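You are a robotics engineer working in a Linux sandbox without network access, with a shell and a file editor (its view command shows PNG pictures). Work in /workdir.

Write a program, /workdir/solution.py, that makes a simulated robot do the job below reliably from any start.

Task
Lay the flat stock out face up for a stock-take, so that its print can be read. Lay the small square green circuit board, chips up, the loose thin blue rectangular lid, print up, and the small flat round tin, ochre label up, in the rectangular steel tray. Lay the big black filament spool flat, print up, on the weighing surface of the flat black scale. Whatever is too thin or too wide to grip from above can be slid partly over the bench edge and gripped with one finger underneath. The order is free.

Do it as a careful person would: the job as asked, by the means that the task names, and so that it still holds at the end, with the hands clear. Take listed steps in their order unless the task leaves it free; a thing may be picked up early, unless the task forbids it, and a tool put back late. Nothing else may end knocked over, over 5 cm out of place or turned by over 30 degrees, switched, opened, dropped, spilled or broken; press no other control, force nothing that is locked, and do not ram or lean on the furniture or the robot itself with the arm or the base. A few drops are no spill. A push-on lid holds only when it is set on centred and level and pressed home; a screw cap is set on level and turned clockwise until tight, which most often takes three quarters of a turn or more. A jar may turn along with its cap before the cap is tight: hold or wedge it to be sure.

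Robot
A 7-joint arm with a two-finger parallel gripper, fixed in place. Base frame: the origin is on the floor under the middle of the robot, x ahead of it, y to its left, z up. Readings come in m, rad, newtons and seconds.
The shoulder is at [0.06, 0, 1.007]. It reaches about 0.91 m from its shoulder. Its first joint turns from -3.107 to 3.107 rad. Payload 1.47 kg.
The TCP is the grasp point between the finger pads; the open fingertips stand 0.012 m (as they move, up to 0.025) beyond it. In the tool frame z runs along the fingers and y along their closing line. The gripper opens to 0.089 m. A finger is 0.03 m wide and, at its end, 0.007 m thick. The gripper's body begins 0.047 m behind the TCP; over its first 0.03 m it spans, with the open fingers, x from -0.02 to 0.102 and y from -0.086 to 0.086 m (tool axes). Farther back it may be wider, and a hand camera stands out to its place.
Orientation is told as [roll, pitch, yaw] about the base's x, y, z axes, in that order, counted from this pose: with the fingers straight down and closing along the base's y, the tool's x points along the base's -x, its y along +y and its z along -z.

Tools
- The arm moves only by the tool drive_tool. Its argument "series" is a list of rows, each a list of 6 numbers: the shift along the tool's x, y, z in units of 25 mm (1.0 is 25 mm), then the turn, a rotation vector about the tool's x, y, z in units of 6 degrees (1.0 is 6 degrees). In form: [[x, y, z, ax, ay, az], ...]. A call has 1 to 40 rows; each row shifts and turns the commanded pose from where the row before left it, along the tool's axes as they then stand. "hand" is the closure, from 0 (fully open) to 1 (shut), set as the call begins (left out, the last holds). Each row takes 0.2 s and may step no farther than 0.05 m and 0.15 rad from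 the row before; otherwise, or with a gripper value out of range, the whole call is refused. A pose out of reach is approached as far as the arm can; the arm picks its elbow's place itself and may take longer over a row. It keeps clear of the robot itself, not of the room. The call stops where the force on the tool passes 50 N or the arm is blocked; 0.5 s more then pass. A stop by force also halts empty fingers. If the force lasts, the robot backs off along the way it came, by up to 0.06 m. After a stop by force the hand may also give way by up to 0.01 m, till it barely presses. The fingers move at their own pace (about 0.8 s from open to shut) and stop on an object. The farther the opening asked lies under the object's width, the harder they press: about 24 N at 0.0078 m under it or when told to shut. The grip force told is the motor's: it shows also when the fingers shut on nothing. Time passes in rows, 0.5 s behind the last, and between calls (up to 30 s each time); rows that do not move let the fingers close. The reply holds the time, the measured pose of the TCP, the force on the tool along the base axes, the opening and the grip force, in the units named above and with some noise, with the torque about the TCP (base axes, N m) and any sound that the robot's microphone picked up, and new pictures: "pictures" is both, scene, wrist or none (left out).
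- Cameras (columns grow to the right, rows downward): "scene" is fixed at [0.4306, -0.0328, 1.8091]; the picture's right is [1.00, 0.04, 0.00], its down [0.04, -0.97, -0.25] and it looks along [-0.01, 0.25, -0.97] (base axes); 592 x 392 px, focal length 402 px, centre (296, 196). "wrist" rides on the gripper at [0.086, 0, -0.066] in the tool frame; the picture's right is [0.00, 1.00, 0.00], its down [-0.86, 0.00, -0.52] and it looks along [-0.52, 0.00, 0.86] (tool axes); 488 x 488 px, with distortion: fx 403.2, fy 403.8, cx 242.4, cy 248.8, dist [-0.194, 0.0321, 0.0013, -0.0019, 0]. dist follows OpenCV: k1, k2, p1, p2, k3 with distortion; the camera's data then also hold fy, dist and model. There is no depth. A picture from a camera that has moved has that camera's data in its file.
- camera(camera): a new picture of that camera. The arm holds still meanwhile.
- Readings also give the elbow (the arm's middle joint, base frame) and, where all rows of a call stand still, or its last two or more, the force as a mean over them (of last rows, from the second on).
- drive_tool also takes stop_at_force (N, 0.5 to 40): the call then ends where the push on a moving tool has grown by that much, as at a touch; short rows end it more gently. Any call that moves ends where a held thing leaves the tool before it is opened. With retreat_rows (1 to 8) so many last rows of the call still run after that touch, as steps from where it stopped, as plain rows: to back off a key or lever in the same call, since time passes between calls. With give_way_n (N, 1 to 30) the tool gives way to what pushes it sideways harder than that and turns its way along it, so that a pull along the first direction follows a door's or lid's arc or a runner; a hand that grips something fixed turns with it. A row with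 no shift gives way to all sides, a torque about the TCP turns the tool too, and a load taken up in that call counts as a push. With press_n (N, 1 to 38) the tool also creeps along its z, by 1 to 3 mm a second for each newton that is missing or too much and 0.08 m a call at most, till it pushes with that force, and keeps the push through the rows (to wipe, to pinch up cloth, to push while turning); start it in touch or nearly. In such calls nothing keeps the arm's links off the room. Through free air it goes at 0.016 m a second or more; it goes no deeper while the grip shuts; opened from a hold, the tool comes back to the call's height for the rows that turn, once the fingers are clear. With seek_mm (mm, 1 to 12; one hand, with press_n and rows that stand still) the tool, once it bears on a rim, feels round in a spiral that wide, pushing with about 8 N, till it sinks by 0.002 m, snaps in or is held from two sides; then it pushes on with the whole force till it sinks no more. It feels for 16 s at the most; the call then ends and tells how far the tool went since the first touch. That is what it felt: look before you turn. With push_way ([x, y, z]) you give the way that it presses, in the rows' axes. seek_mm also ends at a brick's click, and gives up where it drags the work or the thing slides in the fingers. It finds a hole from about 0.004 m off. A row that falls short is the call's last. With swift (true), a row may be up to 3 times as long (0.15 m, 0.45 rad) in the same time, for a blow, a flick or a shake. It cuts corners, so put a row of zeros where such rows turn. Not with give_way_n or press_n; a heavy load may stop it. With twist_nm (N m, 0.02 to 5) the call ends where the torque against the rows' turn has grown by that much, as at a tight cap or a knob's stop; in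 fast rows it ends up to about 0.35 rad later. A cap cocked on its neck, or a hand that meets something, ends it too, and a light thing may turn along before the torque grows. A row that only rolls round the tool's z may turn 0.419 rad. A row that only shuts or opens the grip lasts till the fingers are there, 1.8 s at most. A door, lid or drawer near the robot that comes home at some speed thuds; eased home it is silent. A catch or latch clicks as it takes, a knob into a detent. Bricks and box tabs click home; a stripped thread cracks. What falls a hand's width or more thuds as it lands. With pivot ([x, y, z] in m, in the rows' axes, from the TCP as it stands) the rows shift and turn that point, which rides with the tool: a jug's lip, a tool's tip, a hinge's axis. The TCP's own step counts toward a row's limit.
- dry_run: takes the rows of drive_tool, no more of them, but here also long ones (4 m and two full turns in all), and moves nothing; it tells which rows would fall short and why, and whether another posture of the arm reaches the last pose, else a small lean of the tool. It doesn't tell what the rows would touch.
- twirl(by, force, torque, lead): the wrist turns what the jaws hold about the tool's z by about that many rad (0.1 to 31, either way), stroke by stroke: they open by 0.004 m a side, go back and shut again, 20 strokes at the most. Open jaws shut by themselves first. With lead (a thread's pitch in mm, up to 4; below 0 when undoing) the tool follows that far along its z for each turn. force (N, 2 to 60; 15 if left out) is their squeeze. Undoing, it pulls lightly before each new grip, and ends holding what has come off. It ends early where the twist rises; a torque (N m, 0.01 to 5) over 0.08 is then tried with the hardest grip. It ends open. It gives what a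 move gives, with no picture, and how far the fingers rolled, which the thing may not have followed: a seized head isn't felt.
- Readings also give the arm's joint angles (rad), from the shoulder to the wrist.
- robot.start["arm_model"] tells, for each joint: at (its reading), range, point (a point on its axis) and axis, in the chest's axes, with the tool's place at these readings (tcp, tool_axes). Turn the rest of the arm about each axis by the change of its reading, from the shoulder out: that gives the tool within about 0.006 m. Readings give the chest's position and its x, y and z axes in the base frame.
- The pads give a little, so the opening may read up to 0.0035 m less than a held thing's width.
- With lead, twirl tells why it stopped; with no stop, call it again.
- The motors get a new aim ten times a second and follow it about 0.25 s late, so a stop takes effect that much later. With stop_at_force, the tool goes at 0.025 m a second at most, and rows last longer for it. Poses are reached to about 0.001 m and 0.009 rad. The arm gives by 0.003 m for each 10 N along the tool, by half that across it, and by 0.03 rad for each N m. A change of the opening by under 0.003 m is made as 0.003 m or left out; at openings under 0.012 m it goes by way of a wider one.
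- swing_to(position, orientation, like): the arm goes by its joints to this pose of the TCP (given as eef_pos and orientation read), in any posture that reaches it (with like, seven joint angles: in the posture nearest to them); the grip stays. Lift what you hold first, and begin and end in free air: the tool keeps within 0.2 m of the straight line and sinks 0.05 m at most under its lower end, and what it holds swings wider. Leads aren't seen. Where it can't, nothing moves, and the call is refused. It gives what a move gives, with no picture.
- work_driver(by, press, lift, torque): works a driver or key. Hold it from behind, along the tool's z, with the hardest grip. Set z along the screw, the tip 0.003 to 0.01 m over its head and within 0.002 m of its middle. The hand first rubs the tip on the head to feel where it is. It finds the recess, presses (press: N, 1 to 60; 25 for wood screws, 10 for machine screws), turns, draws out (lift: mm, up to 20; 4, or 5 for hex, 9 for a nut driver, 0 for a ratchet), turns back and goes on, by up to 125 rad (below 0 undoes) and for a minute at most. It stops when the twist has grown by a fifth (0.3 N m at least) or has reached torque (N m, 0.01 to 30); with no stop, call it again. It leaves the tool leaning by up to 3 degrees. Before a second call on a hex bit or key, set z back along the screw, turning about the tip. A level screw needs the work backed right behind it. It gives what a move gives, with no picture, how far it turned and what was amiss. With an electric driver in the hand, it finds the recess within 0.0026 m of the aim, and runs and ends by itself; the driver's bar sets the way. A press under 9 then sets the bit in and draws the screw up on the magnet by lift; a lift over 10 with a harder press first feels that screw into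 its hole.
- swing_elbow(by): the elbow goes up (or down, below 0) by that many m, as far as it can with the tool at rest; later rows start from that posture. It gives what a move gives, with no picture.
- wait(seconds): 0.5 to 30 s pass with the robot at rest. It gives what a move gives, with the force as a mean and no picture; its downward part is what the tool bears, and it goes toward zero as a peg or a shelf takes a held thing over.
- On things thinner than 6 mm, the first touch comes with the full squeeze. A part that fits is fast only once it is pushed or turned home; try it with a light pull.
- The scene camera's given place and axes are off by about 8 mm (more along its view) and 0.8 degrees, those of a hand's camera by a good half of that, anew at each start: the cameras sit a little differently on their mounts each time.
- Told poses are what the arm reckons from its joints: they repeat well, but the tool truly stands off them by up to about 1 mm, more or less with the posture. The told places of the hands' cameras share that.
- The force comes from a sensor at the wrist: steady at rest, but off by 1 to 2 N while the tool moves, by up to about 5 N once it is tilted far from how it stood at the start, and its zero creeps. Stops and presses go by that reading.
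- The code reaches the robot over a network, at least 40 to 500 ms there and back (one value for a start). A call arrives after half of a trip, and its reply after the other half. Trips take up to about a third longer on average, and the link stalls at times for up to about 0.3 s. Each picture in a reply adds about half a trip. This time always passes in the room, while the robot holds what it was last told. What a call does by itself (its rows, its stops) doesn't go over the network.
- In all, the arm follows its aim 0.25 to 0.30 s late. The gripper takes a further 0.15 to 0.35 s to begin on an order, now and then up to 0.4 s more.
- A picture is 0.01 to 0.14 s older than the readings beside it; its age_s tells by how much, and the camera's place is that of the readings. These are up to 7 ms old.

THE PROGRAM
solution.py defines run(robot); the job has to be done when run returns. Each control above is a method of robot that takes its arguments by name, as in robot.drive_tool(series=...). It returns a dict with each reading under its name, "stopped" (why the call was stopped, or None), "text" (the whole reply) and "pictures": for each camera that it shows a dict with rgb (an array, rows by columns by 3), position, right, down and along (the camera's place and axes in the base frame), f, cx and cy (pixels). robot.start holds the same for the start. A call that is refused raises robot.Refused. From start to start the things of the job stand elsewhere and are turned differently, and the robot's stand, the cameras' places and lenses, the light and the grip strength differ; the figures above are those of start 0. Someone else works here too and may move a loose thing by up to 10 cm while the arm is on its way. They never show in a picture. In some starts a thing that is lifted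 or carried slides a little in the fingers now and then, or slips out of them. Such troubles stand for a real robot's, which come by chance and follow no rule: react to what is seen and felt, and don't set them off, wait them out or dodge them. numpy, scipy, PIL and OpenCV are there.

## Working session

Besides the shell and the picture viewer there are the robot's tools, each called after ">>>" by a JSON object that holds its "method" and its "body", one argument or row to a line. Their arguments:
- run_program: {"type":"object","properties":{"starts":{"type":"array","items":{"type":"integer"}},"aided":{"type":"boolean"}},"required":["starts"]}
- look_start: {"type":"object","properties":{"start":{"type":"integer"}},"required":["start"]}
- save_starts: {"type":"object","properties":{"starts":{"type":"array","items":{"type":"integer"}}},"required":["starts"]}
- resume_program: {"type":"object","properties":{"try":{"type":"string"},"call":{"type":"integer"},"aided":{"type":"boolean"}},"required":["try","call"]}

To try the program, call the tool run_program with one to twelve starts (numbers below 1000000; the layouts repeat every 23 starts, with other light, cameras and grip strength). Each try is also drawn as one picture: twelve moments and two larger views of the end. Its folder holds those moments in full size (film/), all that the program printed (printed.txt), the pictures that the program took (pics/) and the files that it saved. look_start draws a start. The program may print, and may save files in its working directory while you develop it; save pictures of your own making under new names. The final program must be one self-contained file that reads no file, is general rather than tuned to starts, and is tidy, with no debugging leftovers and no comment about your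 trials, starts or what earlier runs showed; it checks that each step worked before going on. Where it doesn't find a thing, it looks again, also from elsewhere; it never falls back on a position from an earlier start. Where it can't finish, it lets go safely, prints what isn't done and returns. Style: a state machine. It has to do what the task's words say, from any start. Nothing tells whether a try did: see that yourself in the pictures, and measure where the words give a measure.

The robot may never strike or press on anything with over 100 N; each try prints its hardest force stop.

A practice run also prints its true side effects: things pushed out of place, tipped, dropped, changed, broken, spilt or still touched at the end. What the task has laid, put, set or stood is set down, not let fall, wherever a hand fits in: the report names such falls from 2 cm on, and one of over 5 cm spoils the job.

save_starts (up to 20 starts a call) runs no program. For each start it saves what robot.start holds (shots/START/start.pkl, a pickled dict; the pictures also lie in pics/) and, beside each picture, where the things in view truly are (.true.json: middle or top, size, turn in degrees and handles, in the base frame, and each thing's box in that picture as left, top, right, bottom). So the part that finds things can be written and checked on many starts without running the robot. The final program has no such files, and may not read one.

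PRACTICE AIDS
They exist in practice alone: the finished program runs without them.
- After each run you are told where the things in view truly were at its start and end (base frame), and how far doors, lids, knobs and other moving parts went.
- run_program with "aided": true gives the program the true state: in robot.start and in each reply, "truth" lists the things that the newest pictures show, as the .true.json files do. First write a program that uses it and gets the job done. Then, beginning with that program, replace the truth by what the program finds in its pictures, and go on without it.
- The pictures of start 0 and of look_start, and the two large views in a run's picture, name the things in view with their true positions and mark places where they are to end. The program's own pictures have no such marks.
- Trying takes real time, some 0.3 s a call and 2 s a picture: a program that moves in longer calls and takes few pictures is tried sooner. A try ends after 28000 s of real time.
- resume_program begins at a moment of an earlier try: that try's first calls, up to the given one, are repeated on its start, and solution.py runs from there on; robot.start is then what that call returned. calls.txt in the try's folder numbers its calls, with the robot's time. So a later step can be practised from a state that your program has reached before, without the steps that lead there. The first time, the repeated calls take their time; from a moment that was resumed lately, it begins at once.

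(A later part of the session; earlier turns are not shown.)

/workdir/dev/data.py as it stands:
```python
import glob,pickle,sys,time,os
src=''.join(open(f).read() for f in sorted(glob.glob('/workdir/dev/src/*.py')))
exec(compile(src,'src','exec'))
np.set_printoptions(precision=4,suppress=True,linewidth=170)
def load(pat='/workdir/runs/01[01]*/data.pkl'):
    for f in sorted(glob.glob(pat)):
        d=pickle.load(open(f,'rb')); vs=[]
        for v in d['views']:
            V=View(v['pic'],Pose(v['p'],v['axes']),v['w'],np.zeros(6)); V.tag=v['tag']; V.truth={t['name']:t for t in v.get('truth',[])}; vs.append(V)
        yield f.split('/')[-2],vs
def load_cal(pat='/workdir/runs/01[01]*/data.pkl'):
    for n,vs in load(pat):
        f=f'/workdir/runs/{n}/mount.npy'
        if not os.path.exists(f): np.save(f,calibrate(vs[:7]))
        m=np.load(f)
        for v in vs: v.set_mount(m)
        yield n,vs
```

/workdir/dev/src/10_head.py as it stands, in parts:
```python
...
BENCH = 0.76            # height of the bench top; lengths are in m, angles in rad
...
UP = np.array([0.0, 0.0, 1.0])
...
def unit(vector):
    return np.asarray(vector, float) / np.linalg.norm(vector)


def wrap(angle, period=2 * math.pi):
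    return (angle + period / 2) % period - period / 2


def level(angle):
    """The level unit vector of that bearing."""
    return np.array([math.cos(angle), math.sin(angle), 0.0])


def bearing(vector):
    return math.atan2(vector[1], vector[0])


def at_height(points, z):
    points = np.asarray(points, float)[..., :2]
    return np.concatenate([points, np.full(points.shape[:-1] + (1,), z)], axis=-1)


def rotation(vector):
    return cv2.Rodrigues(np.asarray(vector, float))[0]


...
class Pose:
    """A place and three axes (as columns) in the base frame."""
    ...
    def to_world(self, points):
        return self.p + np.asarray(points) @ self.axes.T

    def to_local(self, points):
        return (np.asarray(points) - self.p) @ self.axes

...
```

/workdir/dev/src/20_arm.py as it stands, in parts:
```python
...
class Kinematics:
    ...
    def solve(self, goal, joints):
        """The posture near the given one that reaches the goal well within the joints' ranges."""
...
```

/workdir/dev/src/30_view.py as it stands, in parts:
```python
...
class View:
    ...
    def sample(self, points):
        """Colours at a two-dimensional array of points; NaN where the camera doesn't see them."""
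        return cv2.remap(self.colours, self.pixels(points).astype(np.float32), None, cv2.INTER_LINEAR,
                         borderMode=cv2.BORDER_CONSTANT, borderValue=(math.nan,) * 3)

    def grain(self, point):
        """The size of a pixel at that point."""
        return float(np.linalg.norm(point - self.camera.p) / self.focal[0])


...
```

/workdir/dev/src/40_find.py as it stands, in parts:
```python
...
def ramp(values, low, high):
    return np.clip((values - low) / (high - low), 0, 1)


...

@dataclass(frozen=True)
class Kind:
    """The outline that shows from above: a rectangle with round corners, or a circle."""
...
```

View /workdir/dev/m1.png

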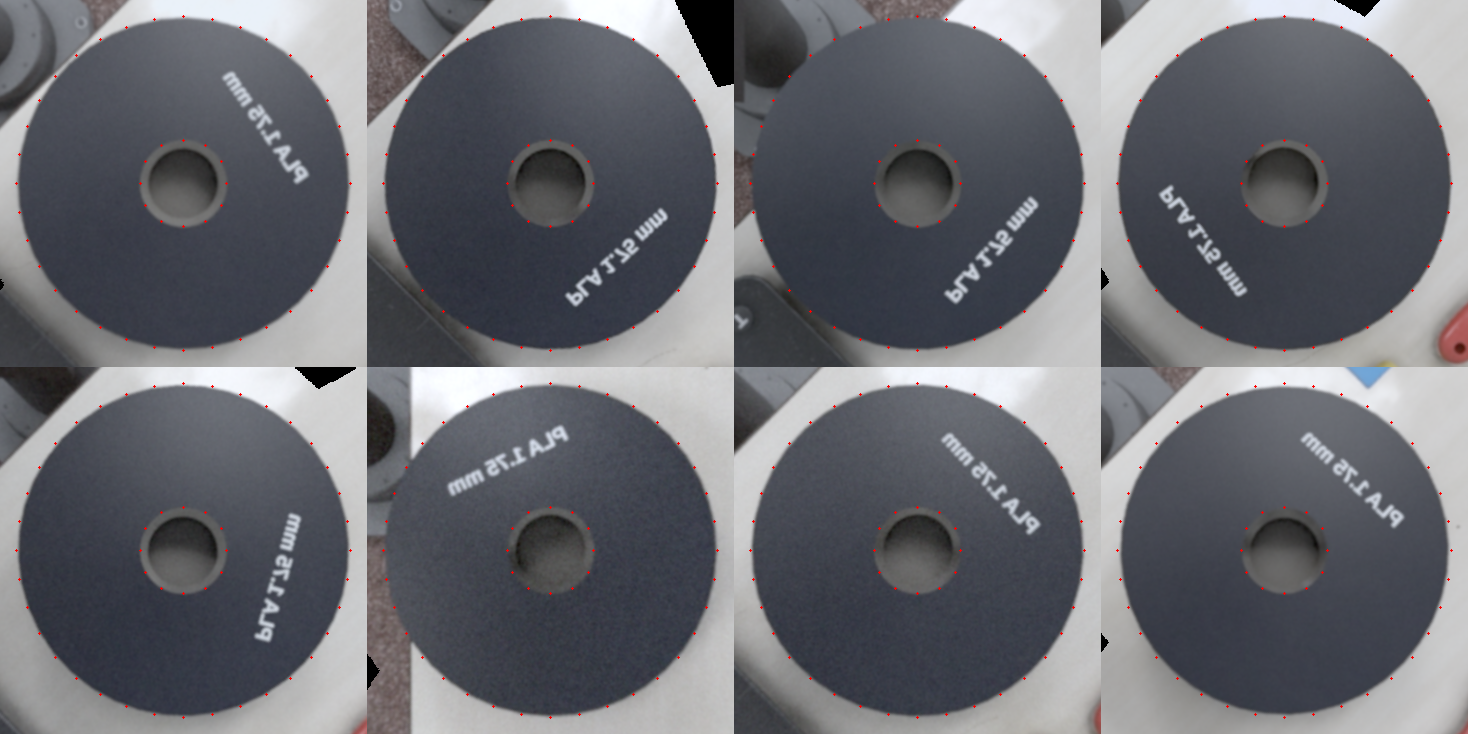

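```bash
cd /workdir
cat dev/e4.py; echo ------; cat dev/e5.py; echo -----; tail -25 runs/008_start0/printed.txt | cut -c1-220; python - <<'EOF'
import json,glob,numpy as np,collections
H=collections.defaultdict(list)
for f in glob.glob('shots/*/pics/*.true.json')+glob.glob('shots/*/*.true.json'):
    d=json.load(open(f)); d=d if isinstance(d,list) else d.get('things',d)
    for t in d:
        if 'foot_top_z' in t: H[t['name']].append((t['foot_top_z'][1]-0.76,t['size']))
print({k:(round(v[0][0],3),v[0][1]) for k,v in H.items()})
EOF
```

```text
def run(robot):
    a=A(robot); k=Kin(robot.start)
    U=unit([1,-1,0]);V=unit([1,1,0]);Z=np.array([0,0,1.])
    def T():
        t=truth(a.last,'screw box lid'); c=np.array(t['centre']); print('   lid u %.4f v %.4f'%(c@U,c@V),t['centre'],t['yaw'],t['tilt'],t['foot_top_z']); return c
    c=T(); R=frame(-Z,U); edge=0.36
    g=c+V*0.010+Z*0.025
    a.swing(g+Z*0.1,R,k.top(g+Z*0.1,R)); a.say('sw'); a.pic()
    a.move(g+Z*0.02,hand=1,still=3); g=T()+V*0.010+Z*0.025
    a.move(g+Z*0.006); a.move(g-Z*0.01,step=0.002,stop_at_force=3); a.say('touch'); T()
    a.take(robot.drive_tool(series=[[0]*6]*5,press_n=5)); a.say('press'); a.pic()
    a.p=a.mp.copy(); c=T()
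    d=edge+0.005-c@V
    a.move(a.p+V*d,step=0.006,press_n=4); a.say('drag'); T(); a.pic()
    a.p=a.mp.copy()
    a.move(a.p+Z*0.02,step=0.005); a.say('up'); c=T(); a.move(a.p+Z*0.1); a.pic()
    Rg=frame(V,U)
    g=c+V*(edge-0.003-0.025-c@V); g[2]=0.7605
    pre=g-V*0.04
    q=k.ik(pre+Z*0.15,Rg,[-0.6,0,0,2.2,1.5,1.5,0]); print(q)
    a.swing(pre+Z*0.15,Rg,q); a.say('sw'); a.hand(0.78)
    a.move(pre,stop_at_force=None) if 0 else a.move(pre,step=0.02); a.say('pre'); a.pic(); a.pic('scene'); T()
    a.move(g,step=0.005,stop_at_force=4); a.say('in'); a.pic(); T()
    a.hand(1); a.say('shut'); T(); a.pic()
    a.move(g+Z*0.1,step=0.015); a.say('lift'); T(); a.pic()
    tr=np.array([0.658,-0.035,0.764]); th=math.radians(50); h=U
    Rp=frame(h*math.cos(th)-Z*math.sin(th),np.cross(h,Z))
    far=tr+U*0.06; p=far-Rp[:,2]*(0.025+0.029)
    a.move(p+Z*0.06,Rp,step=0.03); a.say('over'); T(); a.pic(); a.pic('scene')
    a.move(p+Z*0.01); a.move(p-Z*0.005,step=0.002,stop_at_force=2); a.say('down'); T()
    a.hand(0.85); a.say('open'); T()
    for i in range(4):
        a.move(a.p-h*0.006-Z*0.002); T()
    for i in range(3):
        a.move(a.p-Rp[:,2]*0.01); T()
    a.move(a.p+Z*0.1); a.pic(); T()
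------
def run(robot):
    a=A(robot); k=Kin(robot.start); Z=np.array([0,0,1.])
    def T(n):
        t=truth(a.last,n); c=np.array(t['centre']); print('   ',n,t['centre'],t['yaw'],t['tilt'],t['foot_top_z']); return c,math.radians(t['yaw'])
    def pose(c,head,tilt,tip,low):
        h=np.array([math.cos(head),math.sin(head),0]); z=h*math.sin(tilt)-Z*math.cos(tilt); R=frame(z,h)
        corner=tip*R[:,2]-0.015*R[:,0]
        p=np.array([c[0],c[1],low])-corner+h*(-0.015*math.cos(2*tilt) if tilt<0.7 else 0)
        return p,R
    tr=np.array([0.658,-0.035,0.764]); U=unit([1,-1,0])
    for n,w,tilt,off in (('power board',0.05,40,0.055),('flux tin',0.042,25,-0.03)):
        tilt=math.radians(tilt)
        c,y=T(n); az=math.atan2(c[1],c[0]-0.06)
        head=az+((y-az+math.pi/4)%(math.pi/2)-math.pi/4) if w==0.05 else az
        p,R=pose(c,head,tilt,0.0235,0.762)
        a.swing(p+Z*0.1-R[:,2]*0.03,R,k.top(p+Z*0.1-R[:,2]*0.03,R)); a.say('sw'); a.pic()
        a.move(p+Z*0.03,hand=0.2,still=2); a.pic(); c,y=T(n)
        a.move(p,step=0.005,stop_at_force=4); a.say('in'); a.pic()
        a.hand(1-(w-0.008)/0.0887); a.say('shut'); T(n); a.pic()
        a.move(p+Z*0.05,step=0.01,still=2); a.say('lift'); T(n); a.pic()
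        p,R=pose(tr+U*off,-0.785,tilt,0.0235,0.766)
        a.move(p+Z*0.05,R); a.say('over'); T(n)
        a.move(p+Z*0.01); a.move(p-Z*0.005,step=0.002,stop_at_force=3); a.say('down'); T(n)
        a.hand(1-(w+0.012)/0.0887); a.say('open'); T(n)
        a.move(a.p+Z*0.12); a.pic(); T(n)
-----
[-0.67827156  0.05673086 -0.0939636   2.83420687  1.58503522  1.57260695
 -1.32002328]
sw t 22.9 p [0.4121, 0.0008, 0.9101] o [-1.574, 0.002, 2.353] F [0.3, 1.9, -0.6] M [0.03, -0.15, -0.18] w 0.0 19.3 q [-0.634, 0.061, -0.14, 2.834, 1.59, 1.578, -1.326] stop None
pre t 27.6 p [0.4123, 0.0008, 0.7598] o [-1.576, 0.002, 2.355] F [0.6, 1.4, -0.5] M [0.03, -0.14, -0.12] w 0.02 0.1 q [-0.682, 0.757, -0.08, 2.548, 1.609, 1.637, -1.735] stop None
   lid u 0.2906 v 0.3698 [0.467, 0.056, 0.761] -44.0 0 [0.76, 0.761]
in t 31.0 p [0.4405, 0.0297, 0.7601] o [-1.574, 0.0, 2.355] F [0.4, 1.5, -0.5] M [0.01, -0.13, -0.14] w 0.02 0.1 q [-0.625, 0.754, 0.002, 2.543, 1.733, 1.597, -1.724] stop None
   lid u 0.2906 v 0.3698 [0.467, 0.056, 0.761] -44.0 0 [0.76, 0.761]
shut t 33.7 p [0.4405, 0.0295, 0.7605] o [-1.576, 0.0, 2.355] F [0.8, 1.6, 1.5] M [0.05, -0.14, -0.11] w 0.0013 19.8 q [-0.625, 0.754, 0.002, 2.543, 1.733, 1.599, -1.724] stop None
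   lid u 0.2906 v 0.3698 [0.467, 0.056, 0.761] -44.0 1 [0.76, 0.762]
lift t 36.3 p [0.4397, 0.0293, 0.8601] o [-1.573, 0.0, 2.353] F [0.6, 1.8, -0.8] M [0.05, -0.15, -0.15] w 0.0013 19.9 q [-0.621, 0.309, 0.009, 2.751, 1.745, 1.555, -1.491] stop None
   lid u 0.2899 v 0.3691 [0.466, 0.056, 0.86] -44.0 0 [0.859, 0.861]
over t 42.9 p [0.6754, -0.0521, 0.8648] o [-0.698, -0.003, 0.785] F [-0.6, -0.4, -0.5] M [0.03, -0.13, 0.0] w 0.0013 19.9 q [0.307, 0.775, -0.173, 1.382, 2.417, -0.71, -0.082] stop None
   lid u 0.5388 v 0.4412 [0.693, -0.069, 0.836] -134.0 50 [0.819, 0.854]
down t 47.5 p [0.6757, -0.0532, 0.8094] o [-0.698, -0.003, 0.785] F [-0.5, -0.4, 0.0] M [0.03, -0.12, 0.0] w 0.0013 20.0 q [0.349, 0.867, -0.22, 1.422, 2.368, -0.614, 0.044] stop stopped in row 5: the force on the tool c
   lid u 0.5395 v 0.4405 [0.693, -0.07, 0.781] -134.0 49 [0.764, 0.798]
open t 49.8 p [0.6757, -0.0531, 0.8095] o [-0.698, -0.003, 0.785] F [-0.7, -0.6, -0.2] M [0.08, -0.12, 0.04] w 0.0128 0.1 q [0.349, 0.867, -0.22, 1.422, 2.368, -0.613, 0.044] stop None
   lid u 0.5381 v 0.4405 [0.692, -0.069, 0.779] -135.0 42 [0.764, 0.793]
   lid u 0.5360 v 0.4412 [0.691, -0.067, 0.776] -135.0 33 [0.764, 0.788]
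   lid u 0.5332 v 0.4412 [0.689, -0.065, 0.765] -135.0 0 [0.764, 0.765]
   lid u 0.5332 v 0.4412 [0.689, -0.065, 0.765] -135.0 0 [0.764, 0.765]
   lid u 0.5332 v 0.4412 [0.689, -0.065, 0.765] -135.0 0 [0.764, 0.765]
   lid u 0.5332 v 0.4412 [0.689, -0.065, 0.765] -135.0 0 [0.764, 0.765]
   lid u 0.5332 v 0.4412 [0.689, -0.065, 0.765] -135.0 0 [0.764, 0.765]
   lid u 0.5332 v 0.4412 [0.689, -0.065, 0.765] -135.0 0 [0.764, 0.765]
   lid u 0.5332 v 0.4412 [0.689, -0.065, 0.765] -135.0 0 [0.764, 0.765]
{'power board': (0.01, [0.05, 0.05, 0.01]), 'steel charging tray': (0.014, [0.2, 0.13, 0.014]), 'screw box lid': (0.001, [0.06, 0.042, 0.001]), 'flux tin': (0.015, [0.042, 0.042, 0.015]), 'black filament spool': (0.06, [0.2, 0.2, 0.06]), 'kitchen scale': (0.018, [0.17, 0.22, 0.018]), 'flux remover can': (0.123, [0.045, 0.045, 0.123]), 'paint brush': (0.017, [0.22, 0.051, 0.017]), 'wire offcut': (0.003, [0.014, 0.003, 0.003]), 'white propeller': (0.018, [0.216, 0.036, 0.018]), 'battery checker': (0.029, [0.1, 0.06, 0.029]), 'radio transmitter': (0.04, [0.168, 0.225, 0.04]), 'long cable small plug': (0.007, [0.01, 0.006, 0.022]), 'short cable small plug': (0.007, [0.01, 0.006, 0.022]), 'iron rest': (0.044, [0.184, 0.05, 0.044]), 'soldering iron': (0.045, [0.185, 0.017, 0.017])}
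```

```bash
cd /workdir/dev; python - <<'EOF'
s=open('src/40_find.py').read()
i=s.index('@dataclass(frozen=True)\nclass Kind')
s=s[:i]+'''def gloom(colours):
    """Rises from the warm, pale bench to black plastic and steel, and from a black hub to its flange."""
    colours = colours + 0.08
    return 4 * np.log(colours[..., 2] / colours[..., 0]) - np.log(colours.mean(-1))


@dataclass(frozen=True)
class Kind:
    """The outline that shows from above: a rectangle with round corners, or a circle."""
    name: str
    half: tuple         # half its length and width
    corner: float
    height: float       # of that outline, over what the thing lies on
    tint: object        # maps colours to about 1 on the thing and 0 on the bench
    sure: float         # the least quality of a match that counts
    hole: float = 0.0

    @property
    def period(self):
        """The turn after which it looks the same; 0 for a round thing."""
        return 0 if self.corner == self.half[0] else math.pi / 2 if self.half[0] == self.half[1] else math.pi

    @property
    def coloured(self):
        return self.tint not in (blackness, steeliness)


BOARD = Kind("board", (0.025, 0.025), 0.005, 0.005, greenness, 0.45)
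LID = Kind("lid", (0.03, 0.021), 0.001, 0.001, blueness, 0.4)
TIN = Kind("tin", (0.018, 0.018), 0.018, 0.015, ochreness, 0.45)
SPOOL = Kind("spool", (0.0995, 0.0995), 0.0995, 0.06, blackness, 0.28, hole=0.026)
TRAY = Kind("tray", (0.098, 0.063), 0.007, 0.014, steeliness, 0.25)
SCALE = Kind("scale", (0.109, 0.084), 0.018, 0.016, blackness, 0.5)


@dataclass(frozen=True)
class Thing:
    kind: Kind
    centre: np.ndarray      # of its outline
    yaw: float              # of its long side

    @property
    def frame(self):
        return Pose(self.centre, rotation(UP * self.yaw))

    def distance(self, points):
        """How far the points lie outside the outline, seen from above."""
        beyond = np.abs(self.frame.to_local(points)[..., :2]) - self.kind.half + self.kind.corner
        return np.linalg.norm(np.maximum(beyond, 0), axis=-1) + np.minimum(beyond.max(-1), 0) - self.kind.corner

    def outline(self, count=120):
        """Points evenly spread along the outline and round the hole, with their outward normals."""
        kind = self.kind
        angles = np.concatenate([np.linspace(0, math.pi / 2, 16) + i * math.pi / 2 for i in range(5)])[:65]
        signs = np.repeat([[1, 1], [-1, 1], [-1, -1], [1, -1], [1, 1]], 16, axis=0)[:65]
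        corners = signs * (np.array(kind.half) - kind.corner) + kind.corner * np.c_[np.cos(angles), np.sin(angles)]
        lengths = np.r_[0, np.cumsum(np.linalg.norm(np.diff(corners, axis=0), axis=1))]
        x, y, angles = (np.interp(np.linspace(0, lengths[-1], count, endpoint=False), lengths, values)
                        for values in (*corners.T, angles))
        points, normals = np.c_[x, y, 0 * x], np.c_[np.cos(angles), np.sin(angles), 0 * angles]
        if kind.hole:
            points, normals = np.r_[points, normals[::3] * kind.hole], np.r_[normals, -normals[::3]]
        return self.frame.to_world(points), normals @ self.frame.axes.T


def grid(centre, radius, cell):
    steps = np.arange(-round(radius / cell), round(radius / cell) + 1) * cell
    return centre + np.stack([*np.meshgrid(steps, steps), np.zeros((len(steps),) * 2)], axis=-1)


def merge(views, points, read):
    """What read(colours) gives at a grid of points, each from the view that sees it from nearest."""
    merged, nearest = math.nan, np.full(points.shape[:-1], np.inf)
    for view in views:
        values = read(view.sample(points))
        distance = np.where(np.isnan(values).any(-1), np.inf, np.linalg.norm(points - view.camera.p, axis=-1))
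        merged = np.where((distance < nearest)[..., None], values, merged)
        nearest = np.minimum(nearest, distance)
    return merged


def likely_places(kind, views, centre, radius):
    """Where tint and edges match the kind best within the radius, each with a score from 0 to 1."""
    cell = 0.002 if kind.coloured else 0.004
    span = math.hypot(*kind.half) + 0.012
    points = grid(centre, radius + span, cell)

    def read(colours):
        tint = kind.tint(colours)
        shade = cv2.GaussianBlur(tint if kind.coloured else np.log(colours.mean(-1) + 0.05), (3, 3), 0.6)
        down, right = np.gradient(shade)
        scale = 1 / (down ** 2 + right ** 2 + 0.05 ** 2)
        return np.dstack([ramp(tint, 0.3, 0.7), (right ** 2 - down ** 2) * scale, 2 * right * down * scale])

    merged = merge(views, points, read)
    seen = ~np.isnan(merged[..., 0])
    if not seen.any():
        return
    box = np.ix_(*(np.arange(indices.min(), indices.max() + 1) for indices in np.nonzero(seen)))
    points, seen, (tint, straight, slanted) = points[box], seen[box], np.moveaxis(np.nan_to_num(merged[box]), -1, 0)

    def mean(channel, zone, weights=1.0):
        total, share = (cv2.filter2D(values.astype(np.float32), -1, (kernel / zone.sum()).astype(np.float32),
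                                     borderType=cv2.BORDER_CONSTANT)
                        for values, kernel in ((channel, zone * weights), (seen, zone)))
        return total / np.maximum(share, 0.6)

    patch, best, best_yaw = grid(np.zeros(3), span, cell), np.zeros(seen.shape), np.zeros(seen.shape)
    for yaw in np.arange(0, max(kind.period, 0.01), 1.8 * cell / span):
        distance = Thing(kind, np.zeros(3), yaw).distance(patch)
        if kind.hole:
            distance = np.maximum(distance, kind.hole - np.linalg.norm(patch, axis=-1))
        down, right = np.gradient(distance / cell)
        rim = np.abs(distance) < cell
        filled = mean(tint, distance < -cell)
        if kind.coloured:
            filled -= mean(tint, (distance > cell) & (distance < 0.01))
        edged = mean(straight, rim, right ** 2 - down ** 2) + mean(slanted, rim, 2 * right * down)
        score = np.maximum(filled, 0) * np.maximum(edged, 0)
        best_yaw[score > best] = yaw
        best = np.maximum(best, score)
    best[np.linalg.norm(points - centre, axis=-1) > radius] = 0
    for _ in range(4):
        index = np.unravel_index(np.argmax(best), best.shape)
        if best[index] < kind.sure:
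            return
        yield Thing(kind, points[index], float(best_yaw[index])), float(best[index])
        best[np.linalg.norm(points - points[index], axis=-1) < 0.02] = 0


def edge_offsets(view, points, normals, window, tint):
    """How far along each normal the tint falls most (NaN where it is hidden), and by how much it falls."""
    step = np.median(view.grain(points)) / 2
    offsets = np.arange(-math.ceil(window / step) - 2, math.ceil(window / step) + 3) * step
    lines = points[:, None] + offsets[:, None] * normals[:, None]
    profile = tint(np.mean([view.sample(lines + aside * step * np.cross(UP, normals)[:, None])
                            for aside in (-3, 0, 3)], axis=0))
    fall = profile[:, :-4] - profile[:, 4:]
    offsets, seen = offsets[2:-2], ~np.isnan(fall).any(1)
    fall = np.nan_to_num(fall)
    peak = offsets[np.argmax(fall * np.exp(-0.5 * (offsets / window) ** 2), axis=1)]
    fall *= np.abs(offsets - peak[:, None]) < 3.5 * step
    weights = np.maximum(fall - 0.6 * fall.max(1, keepdims=True), 0)
    return np.where(seen, (weights @ offsets + 1e-9 * peak) / (weights.sum(1) + 1e-9), np.nan), fall.max(1)


def fit_outline(thing, view):
    """The thing moved onto the view's edges, the share of its outline in sight, and the share of that on edges."""
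    kind, grain = thing.kind, max(view.grain(thing.centre), 0.0008)
    for window in (5, 3, 2.5) if kind.coloured else (12, 6, 4, 2.5):
        points, normals = thing.outline()
        offsets, contrast = edge_offsets(view, points, normals, window * grain, kind.tint if kind.coloured else gloom)
        seen = ~np.isnan(offsets)
        usable = seen & (contrast > 0.12)
        if usable.sum() < 20:
            return thing, 0.0, 0.0
        effects = np.c_[normals[:, :2], 20 * np.cross(points - thing.centre, normals)[:, 2], np.ones(len(points))]
        effects, offsets, trust = effects[usable], offsets[usable], np.minimum(contrast[usable], 1)
        weights, change = trust, np.zeros(4)
        for tolerance in np.geomspace(window * grain, grain / 2, 8):
            change = np.linalg.solve(effects.T * weights @ effects + np.diag([0.1, 0.1, 0.1, 3]),
                                     effects.T * weights @ offsets)
            weights = trust / (1 + ((effects @ change - offsets) / tolerance) ** 2)
        thing = Thing(kind, thing.centre + np.r_[change[:2], 0], thing.yaw + 20 * change[2])
    matched = np.abs(effects @ change - offsets) < grain
    thing.__dict__['growth']=change[3]
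    return thing, seen.mean(), matched.sum() / seen.sum() * (abs(change[3]) < 0.001 + grain)


def find(kind, views, centre, radius):
    """The thing of that kind within the radius of the centre (at the height of its outline), or None."""
    found, best = None, kind.sure
    for guess, score in likely_places(kind, views, centre, radius):
        thing, _, matched = max((fit_outline(guess, view) for view in views), key=lambda fit: fit[1] * fit[2])
        if score * matched > best:
            found, best = thing, score * matched
    return found


@dataclass(frozen=True)
class Edge:
    """The bench's near edge: a point on it, and the direction into the bench."""
    point: np.ndarray
    inward: np.ndarray

    @property
    def along(self):
        return np.cross(self.inward, UP)

    def depth(self, points):
        return (points - self.point) @ self.inward


def find_edge(views, centre):
    """The longest straight line with dark on the robot's side and the pale bench top beyond."""
    points = grid(centre, 0.8, 0.004)
    slopes = merge(views, points, lambda colours: np.dstack(
        np.gradient(cv2.GaussianBlur(ramp(colours.mean(-1), 0.45, 0.75), (5, 5), 1))[::-1]))
    steep = np.linalg.norm(np.nan_to_num(slopes), axis=-1) > 0.2
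    points, directions = points[steep] - centre, np.arctan2(slopes[steep][:, 1], slopes[steep][:, 0])
    found, most = None, 120
    for angle in np.radians(np.arange(0, 360, 0.5)):
        counts, depths = np.histogram(points[np.abs(wrap(directions - angle)) < 0.25] @ level(angle),
                                      np.arange(0.05, 0.7, 0.004))
        counts = np.convolve(counts, [1, 1, 1], "same")
        if counts.max() > most:
            found, most = Edge(centre + level(angle) * (depths[np.argmax(counts)] + 0.002), level(angle)), counts.max()
    return found


def fit_edge(edge, view, near):
    """The edge as the view shows it beside that point, or None."""
    for window in (0.012, 0.004):
        middle = at_height(near - edge.depth(near) * edge.inward, BENCH)
        spread = np.linspace(-0.16, 0.16, 160)
        offsets, contrast = edge_offsets(view, middle + spread[:, None] * edge.along,
                                         np.tile(-edge.inward, (len(spread), 1)), window, lambda colours: colours[..., 0])
        usable = ~np.isnan(offsets) & (contrast > 0.2)
        if usable.sum() < 25:
            return None
        line = least_squares(lambda x: np.r_[x[0] + x[1] * spread[usable] - offsets[usable], 0.05 * x[1]],
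                             [np.median(offsets[usable]), 0], loss="cauchy", f_scale=0.0005, x_scale=0.001).x
        edge = Edge(middle - line[0] * edge.inward, unit(edge.inward + line[1] * edge.along))
    return edge


class Clutter:
    """A map of what is not bare bench top round a thing: 1 where something shows, 0 where it is free."""
    CELL, RADIUS = 0.002, 0.36

    def __init__(self, views, thing, edge):
        self.points = grid(at_height(thing.centre, BENCH), self.RADIUS, self.CELL)

        def read(colours):
            colours = cv2.GaussianBlur(colours, (3, 3), 0.6)
            grey = colours.mean(-1)
            return np.maximum.reduce([ramp(np.ptp(colours, axis=-1) / (grey + 0.1), 0.12, 0.2), ramp(grey, 0.55, 0.4),
                                      ramp(np.hypot(*np.gradient(grey)), 0.04, 0.08)])[..., None]

        taken = merge(views, self.points, read)[..., 0]
        taken = cv2.morphologyEx(np.nan_to_num(taken, nan=0.2), cv2.MORPH_CLOSE, np.ones((7, 7)))
        taken[(thing.distance(self.points) < 0.012) | (edge.depth(self.points) < 0.008)] = 0
        self.taken = cv2.GaussianBlur(taken, (0, 0), 2)

    def at(self, points):
        column, row = np.moveaxis(np.rint((points - self.points[0, 0])[..., :2] / self.CELL).astype(int), -1, 0)
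        return self.taken[np.clip(row, 0, len(self.taken) - 1), np.clip(column, 0, len(self.taken) - 1)]


'''
open('src/40_find.py','w').write(s)
s=open('src/30_view.py').read()
s=s.replace('''    def grain(self, point):
        """The size of a pixel at that point."""
        return float(np.linalg.norm(point - self.camera.p) / self.focal[0])''','''    def grain(self, points):
        """The size of a pixel at the points."""
        return np.linalg.norm(points - self.camera.p, axis=-1) / self.focal[0]''')
open('src/30_view.py','w').write(s)
EOF
cat > t9.py <<'EOF'
from data import *
N={'power board':BOARD,'steel charging tray':TRAY,'screw box lid':LID,'flux tin':TIN,'black filament spool':SPOOL,'kitchen scale':SCALE}
L=[];ims=[]
for n,vs in load_cal():
    T={}
    for v in vs: T.update(v.truth)
    t0=time.time(); e=find_edge(vs[:4],np.array([0.06,0,BENCH])); 
    lid=np.array(T['screw box lid']['centre']); v=[v for v in vs if v.tag=='screw box lid'][0]; e2=fit_edge(e,v,lid)
    L.append('edge %s %.1f %.4f | %.2f %.4f %.1fs'%(n,math.degrees(bearing(e.inward)),e.depth(lid),math.degrees(bearing(e2.inward)),e2.depth(find(LID,[v],lid,0.1).centre),time.time()-t0))
    for k,kind in N.items():
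        t=T[k]; c=np.array(t['centre']); t0=time.time()
        th=find(kind,vs[:4],np.array([0.06,0,BENCH+kind.height]),0.92)
        s='%-5s %.1fs %s'%(kind.name,time.time()-t0,np.round(1000*(th.centre-c)[:2]) if th else None)
        for v in vs[7:]:
            if v.tag.startswith(k):
                th=find(kind,[v],at_height(c,BENCH+kind.height),0.12); th,a,b=fit_outline(th,v)
                s=s.ljust(26)+' CLOSE %s yaw %.1f seen %.2f m %.2f g %.1f'%(np.round(1000*(th.centre-c)[:2],1),math.degrees(wrap(th.yaw-math.radians(t['yaw']),math.pi/2)) if kind.period else 0,a,b,1000*th.growth)
                if kind in (BOARD,LID) and len(ims)<12:
                    cl=Clutter([v]+vs[:4],th,e2); ims.append((cl.taken*255).astype(np.uint8))
        if kind in (TRAY,SPOOL): L.append(s)
print('\n'.join(sorted(L,key=lambda s:s[:4])))
cv2.imwrite('m1.png',np.vstack([np.hstack(ims[i:i+4]) for i in (0,4,8)]))
EOF
python t9.py
```

```text
edge 010_start13 45.5 0.0770 | 45.09 0.0774 0.5s
edge 010_start17 45.0 0.0792 | 45.08 0.0772 0.5s
edge 011_start0 45.0 0.0774 | 45.03 0.0773 0.5s
edge 011_start14 45.5 0.0792 | 44.91 0.0775 0.5s
edge 011_start16 45.0 0.0799 | 45.08 0.0772 0.5s
edge 011_start2 0.0 0.0820 | 0.02 0.0773 0.5s
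edge 011_start20 45.0 0.0799 | 45.02 0.0773 0.5s
edge 011_start5 45.0 0.0774 | 44.85 0.0765 0.5s
edge 011_start8 45.0 0.0756 | 44.98 0.0772 0.5s
spool 0.3s [-1.  2.]       CLOSE [-0.4  1. ] yaw 0.0 seen 1.00 m 1.00 g -0.6
spool 0.3s [-1. -2.]       CLOSE [ 0.1 -1.9] yaw 0.0 seen 1.00 m 1.00 g -0.4
spool 0.3s None            CLOSE [0.6 0.7] yaw 0.0 seen 1.00 m 0.95 g -0.3
spool 0.3s [-0. -1.]       CLOSE [-0.2 -1.2] yaw 0.0 seen 1.00 m 0.99 g -0.2
spool 0.4s [ 1. -1.]       CLOSE [-0.  -1.4] yaw 0.0 seen 1.00 m 0.96 g -0.8
spool 0.3s [-2.  4.]       CLOSE [-1.2  0.5] yaw 0.0 seen 1.00 m 0.92 g -0.7
spool 0.3s [ 0. -1.]       CLOSE [-0.2 -1.2] yaw 0.0 seen 1.00 m 0.97 g -0.6
spool 0.3s [ 3. -0.]       CLOSE [-0.3  2. ] yaw 0.0 seen 1.00 m 0.75 g -1.5
spool 0.4s [1. 2.]         CLOSE [0.5 1.5] yaw 0.0 seen 1.00 m 0.90 g -0.6
tray  2.7s [-0.  2.]       CLOSE [0.9 1.7] yaw 0.4 seen 1.00 m 0.91 g 0.1
tray  2.4s [0. 0.]         CLOSE [-0.5 -1. ] yaw -0.0 seen 1.00 m 0.78 g 0.4
tray  2.5s [ 1. -0.]       CLOSE [1.5 0. ] yaw 0.0 seen 1.00 m 0.82 g 0.2
tray  2.7s [-1. -1.]       CLOSE [-0.1 -1.4] yaw 0.3 seen 1.00 m 0.84 g 0.6
tray  2.6s [ 1. -3.]       CLOSE [ 0.3 -1.6] yaw 0.1 seen 1.00 m 0.97 g -0.0
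tray  2.6s [1. 1.]         CLOSE [-0.5  0.5] yaw 0.1 seen 1.00 m 0.93 g 0.1
tray  2.5s [-1.  0.]       CLOSE [ 0.4 -0.9] yaw 0.2 seen 1.00 m 0.93 g 0.2
tray  2.5s [-3.  2.]       CLOSE [-0.3  1.7] yaw 0.1 seen 1.00 m 0.82 g -0.2
tray  2.6s [0. 2.]         CLOSE [1.2 2.7] yaw -0.0 seen 1.00 m 0.80 g 0.3
```

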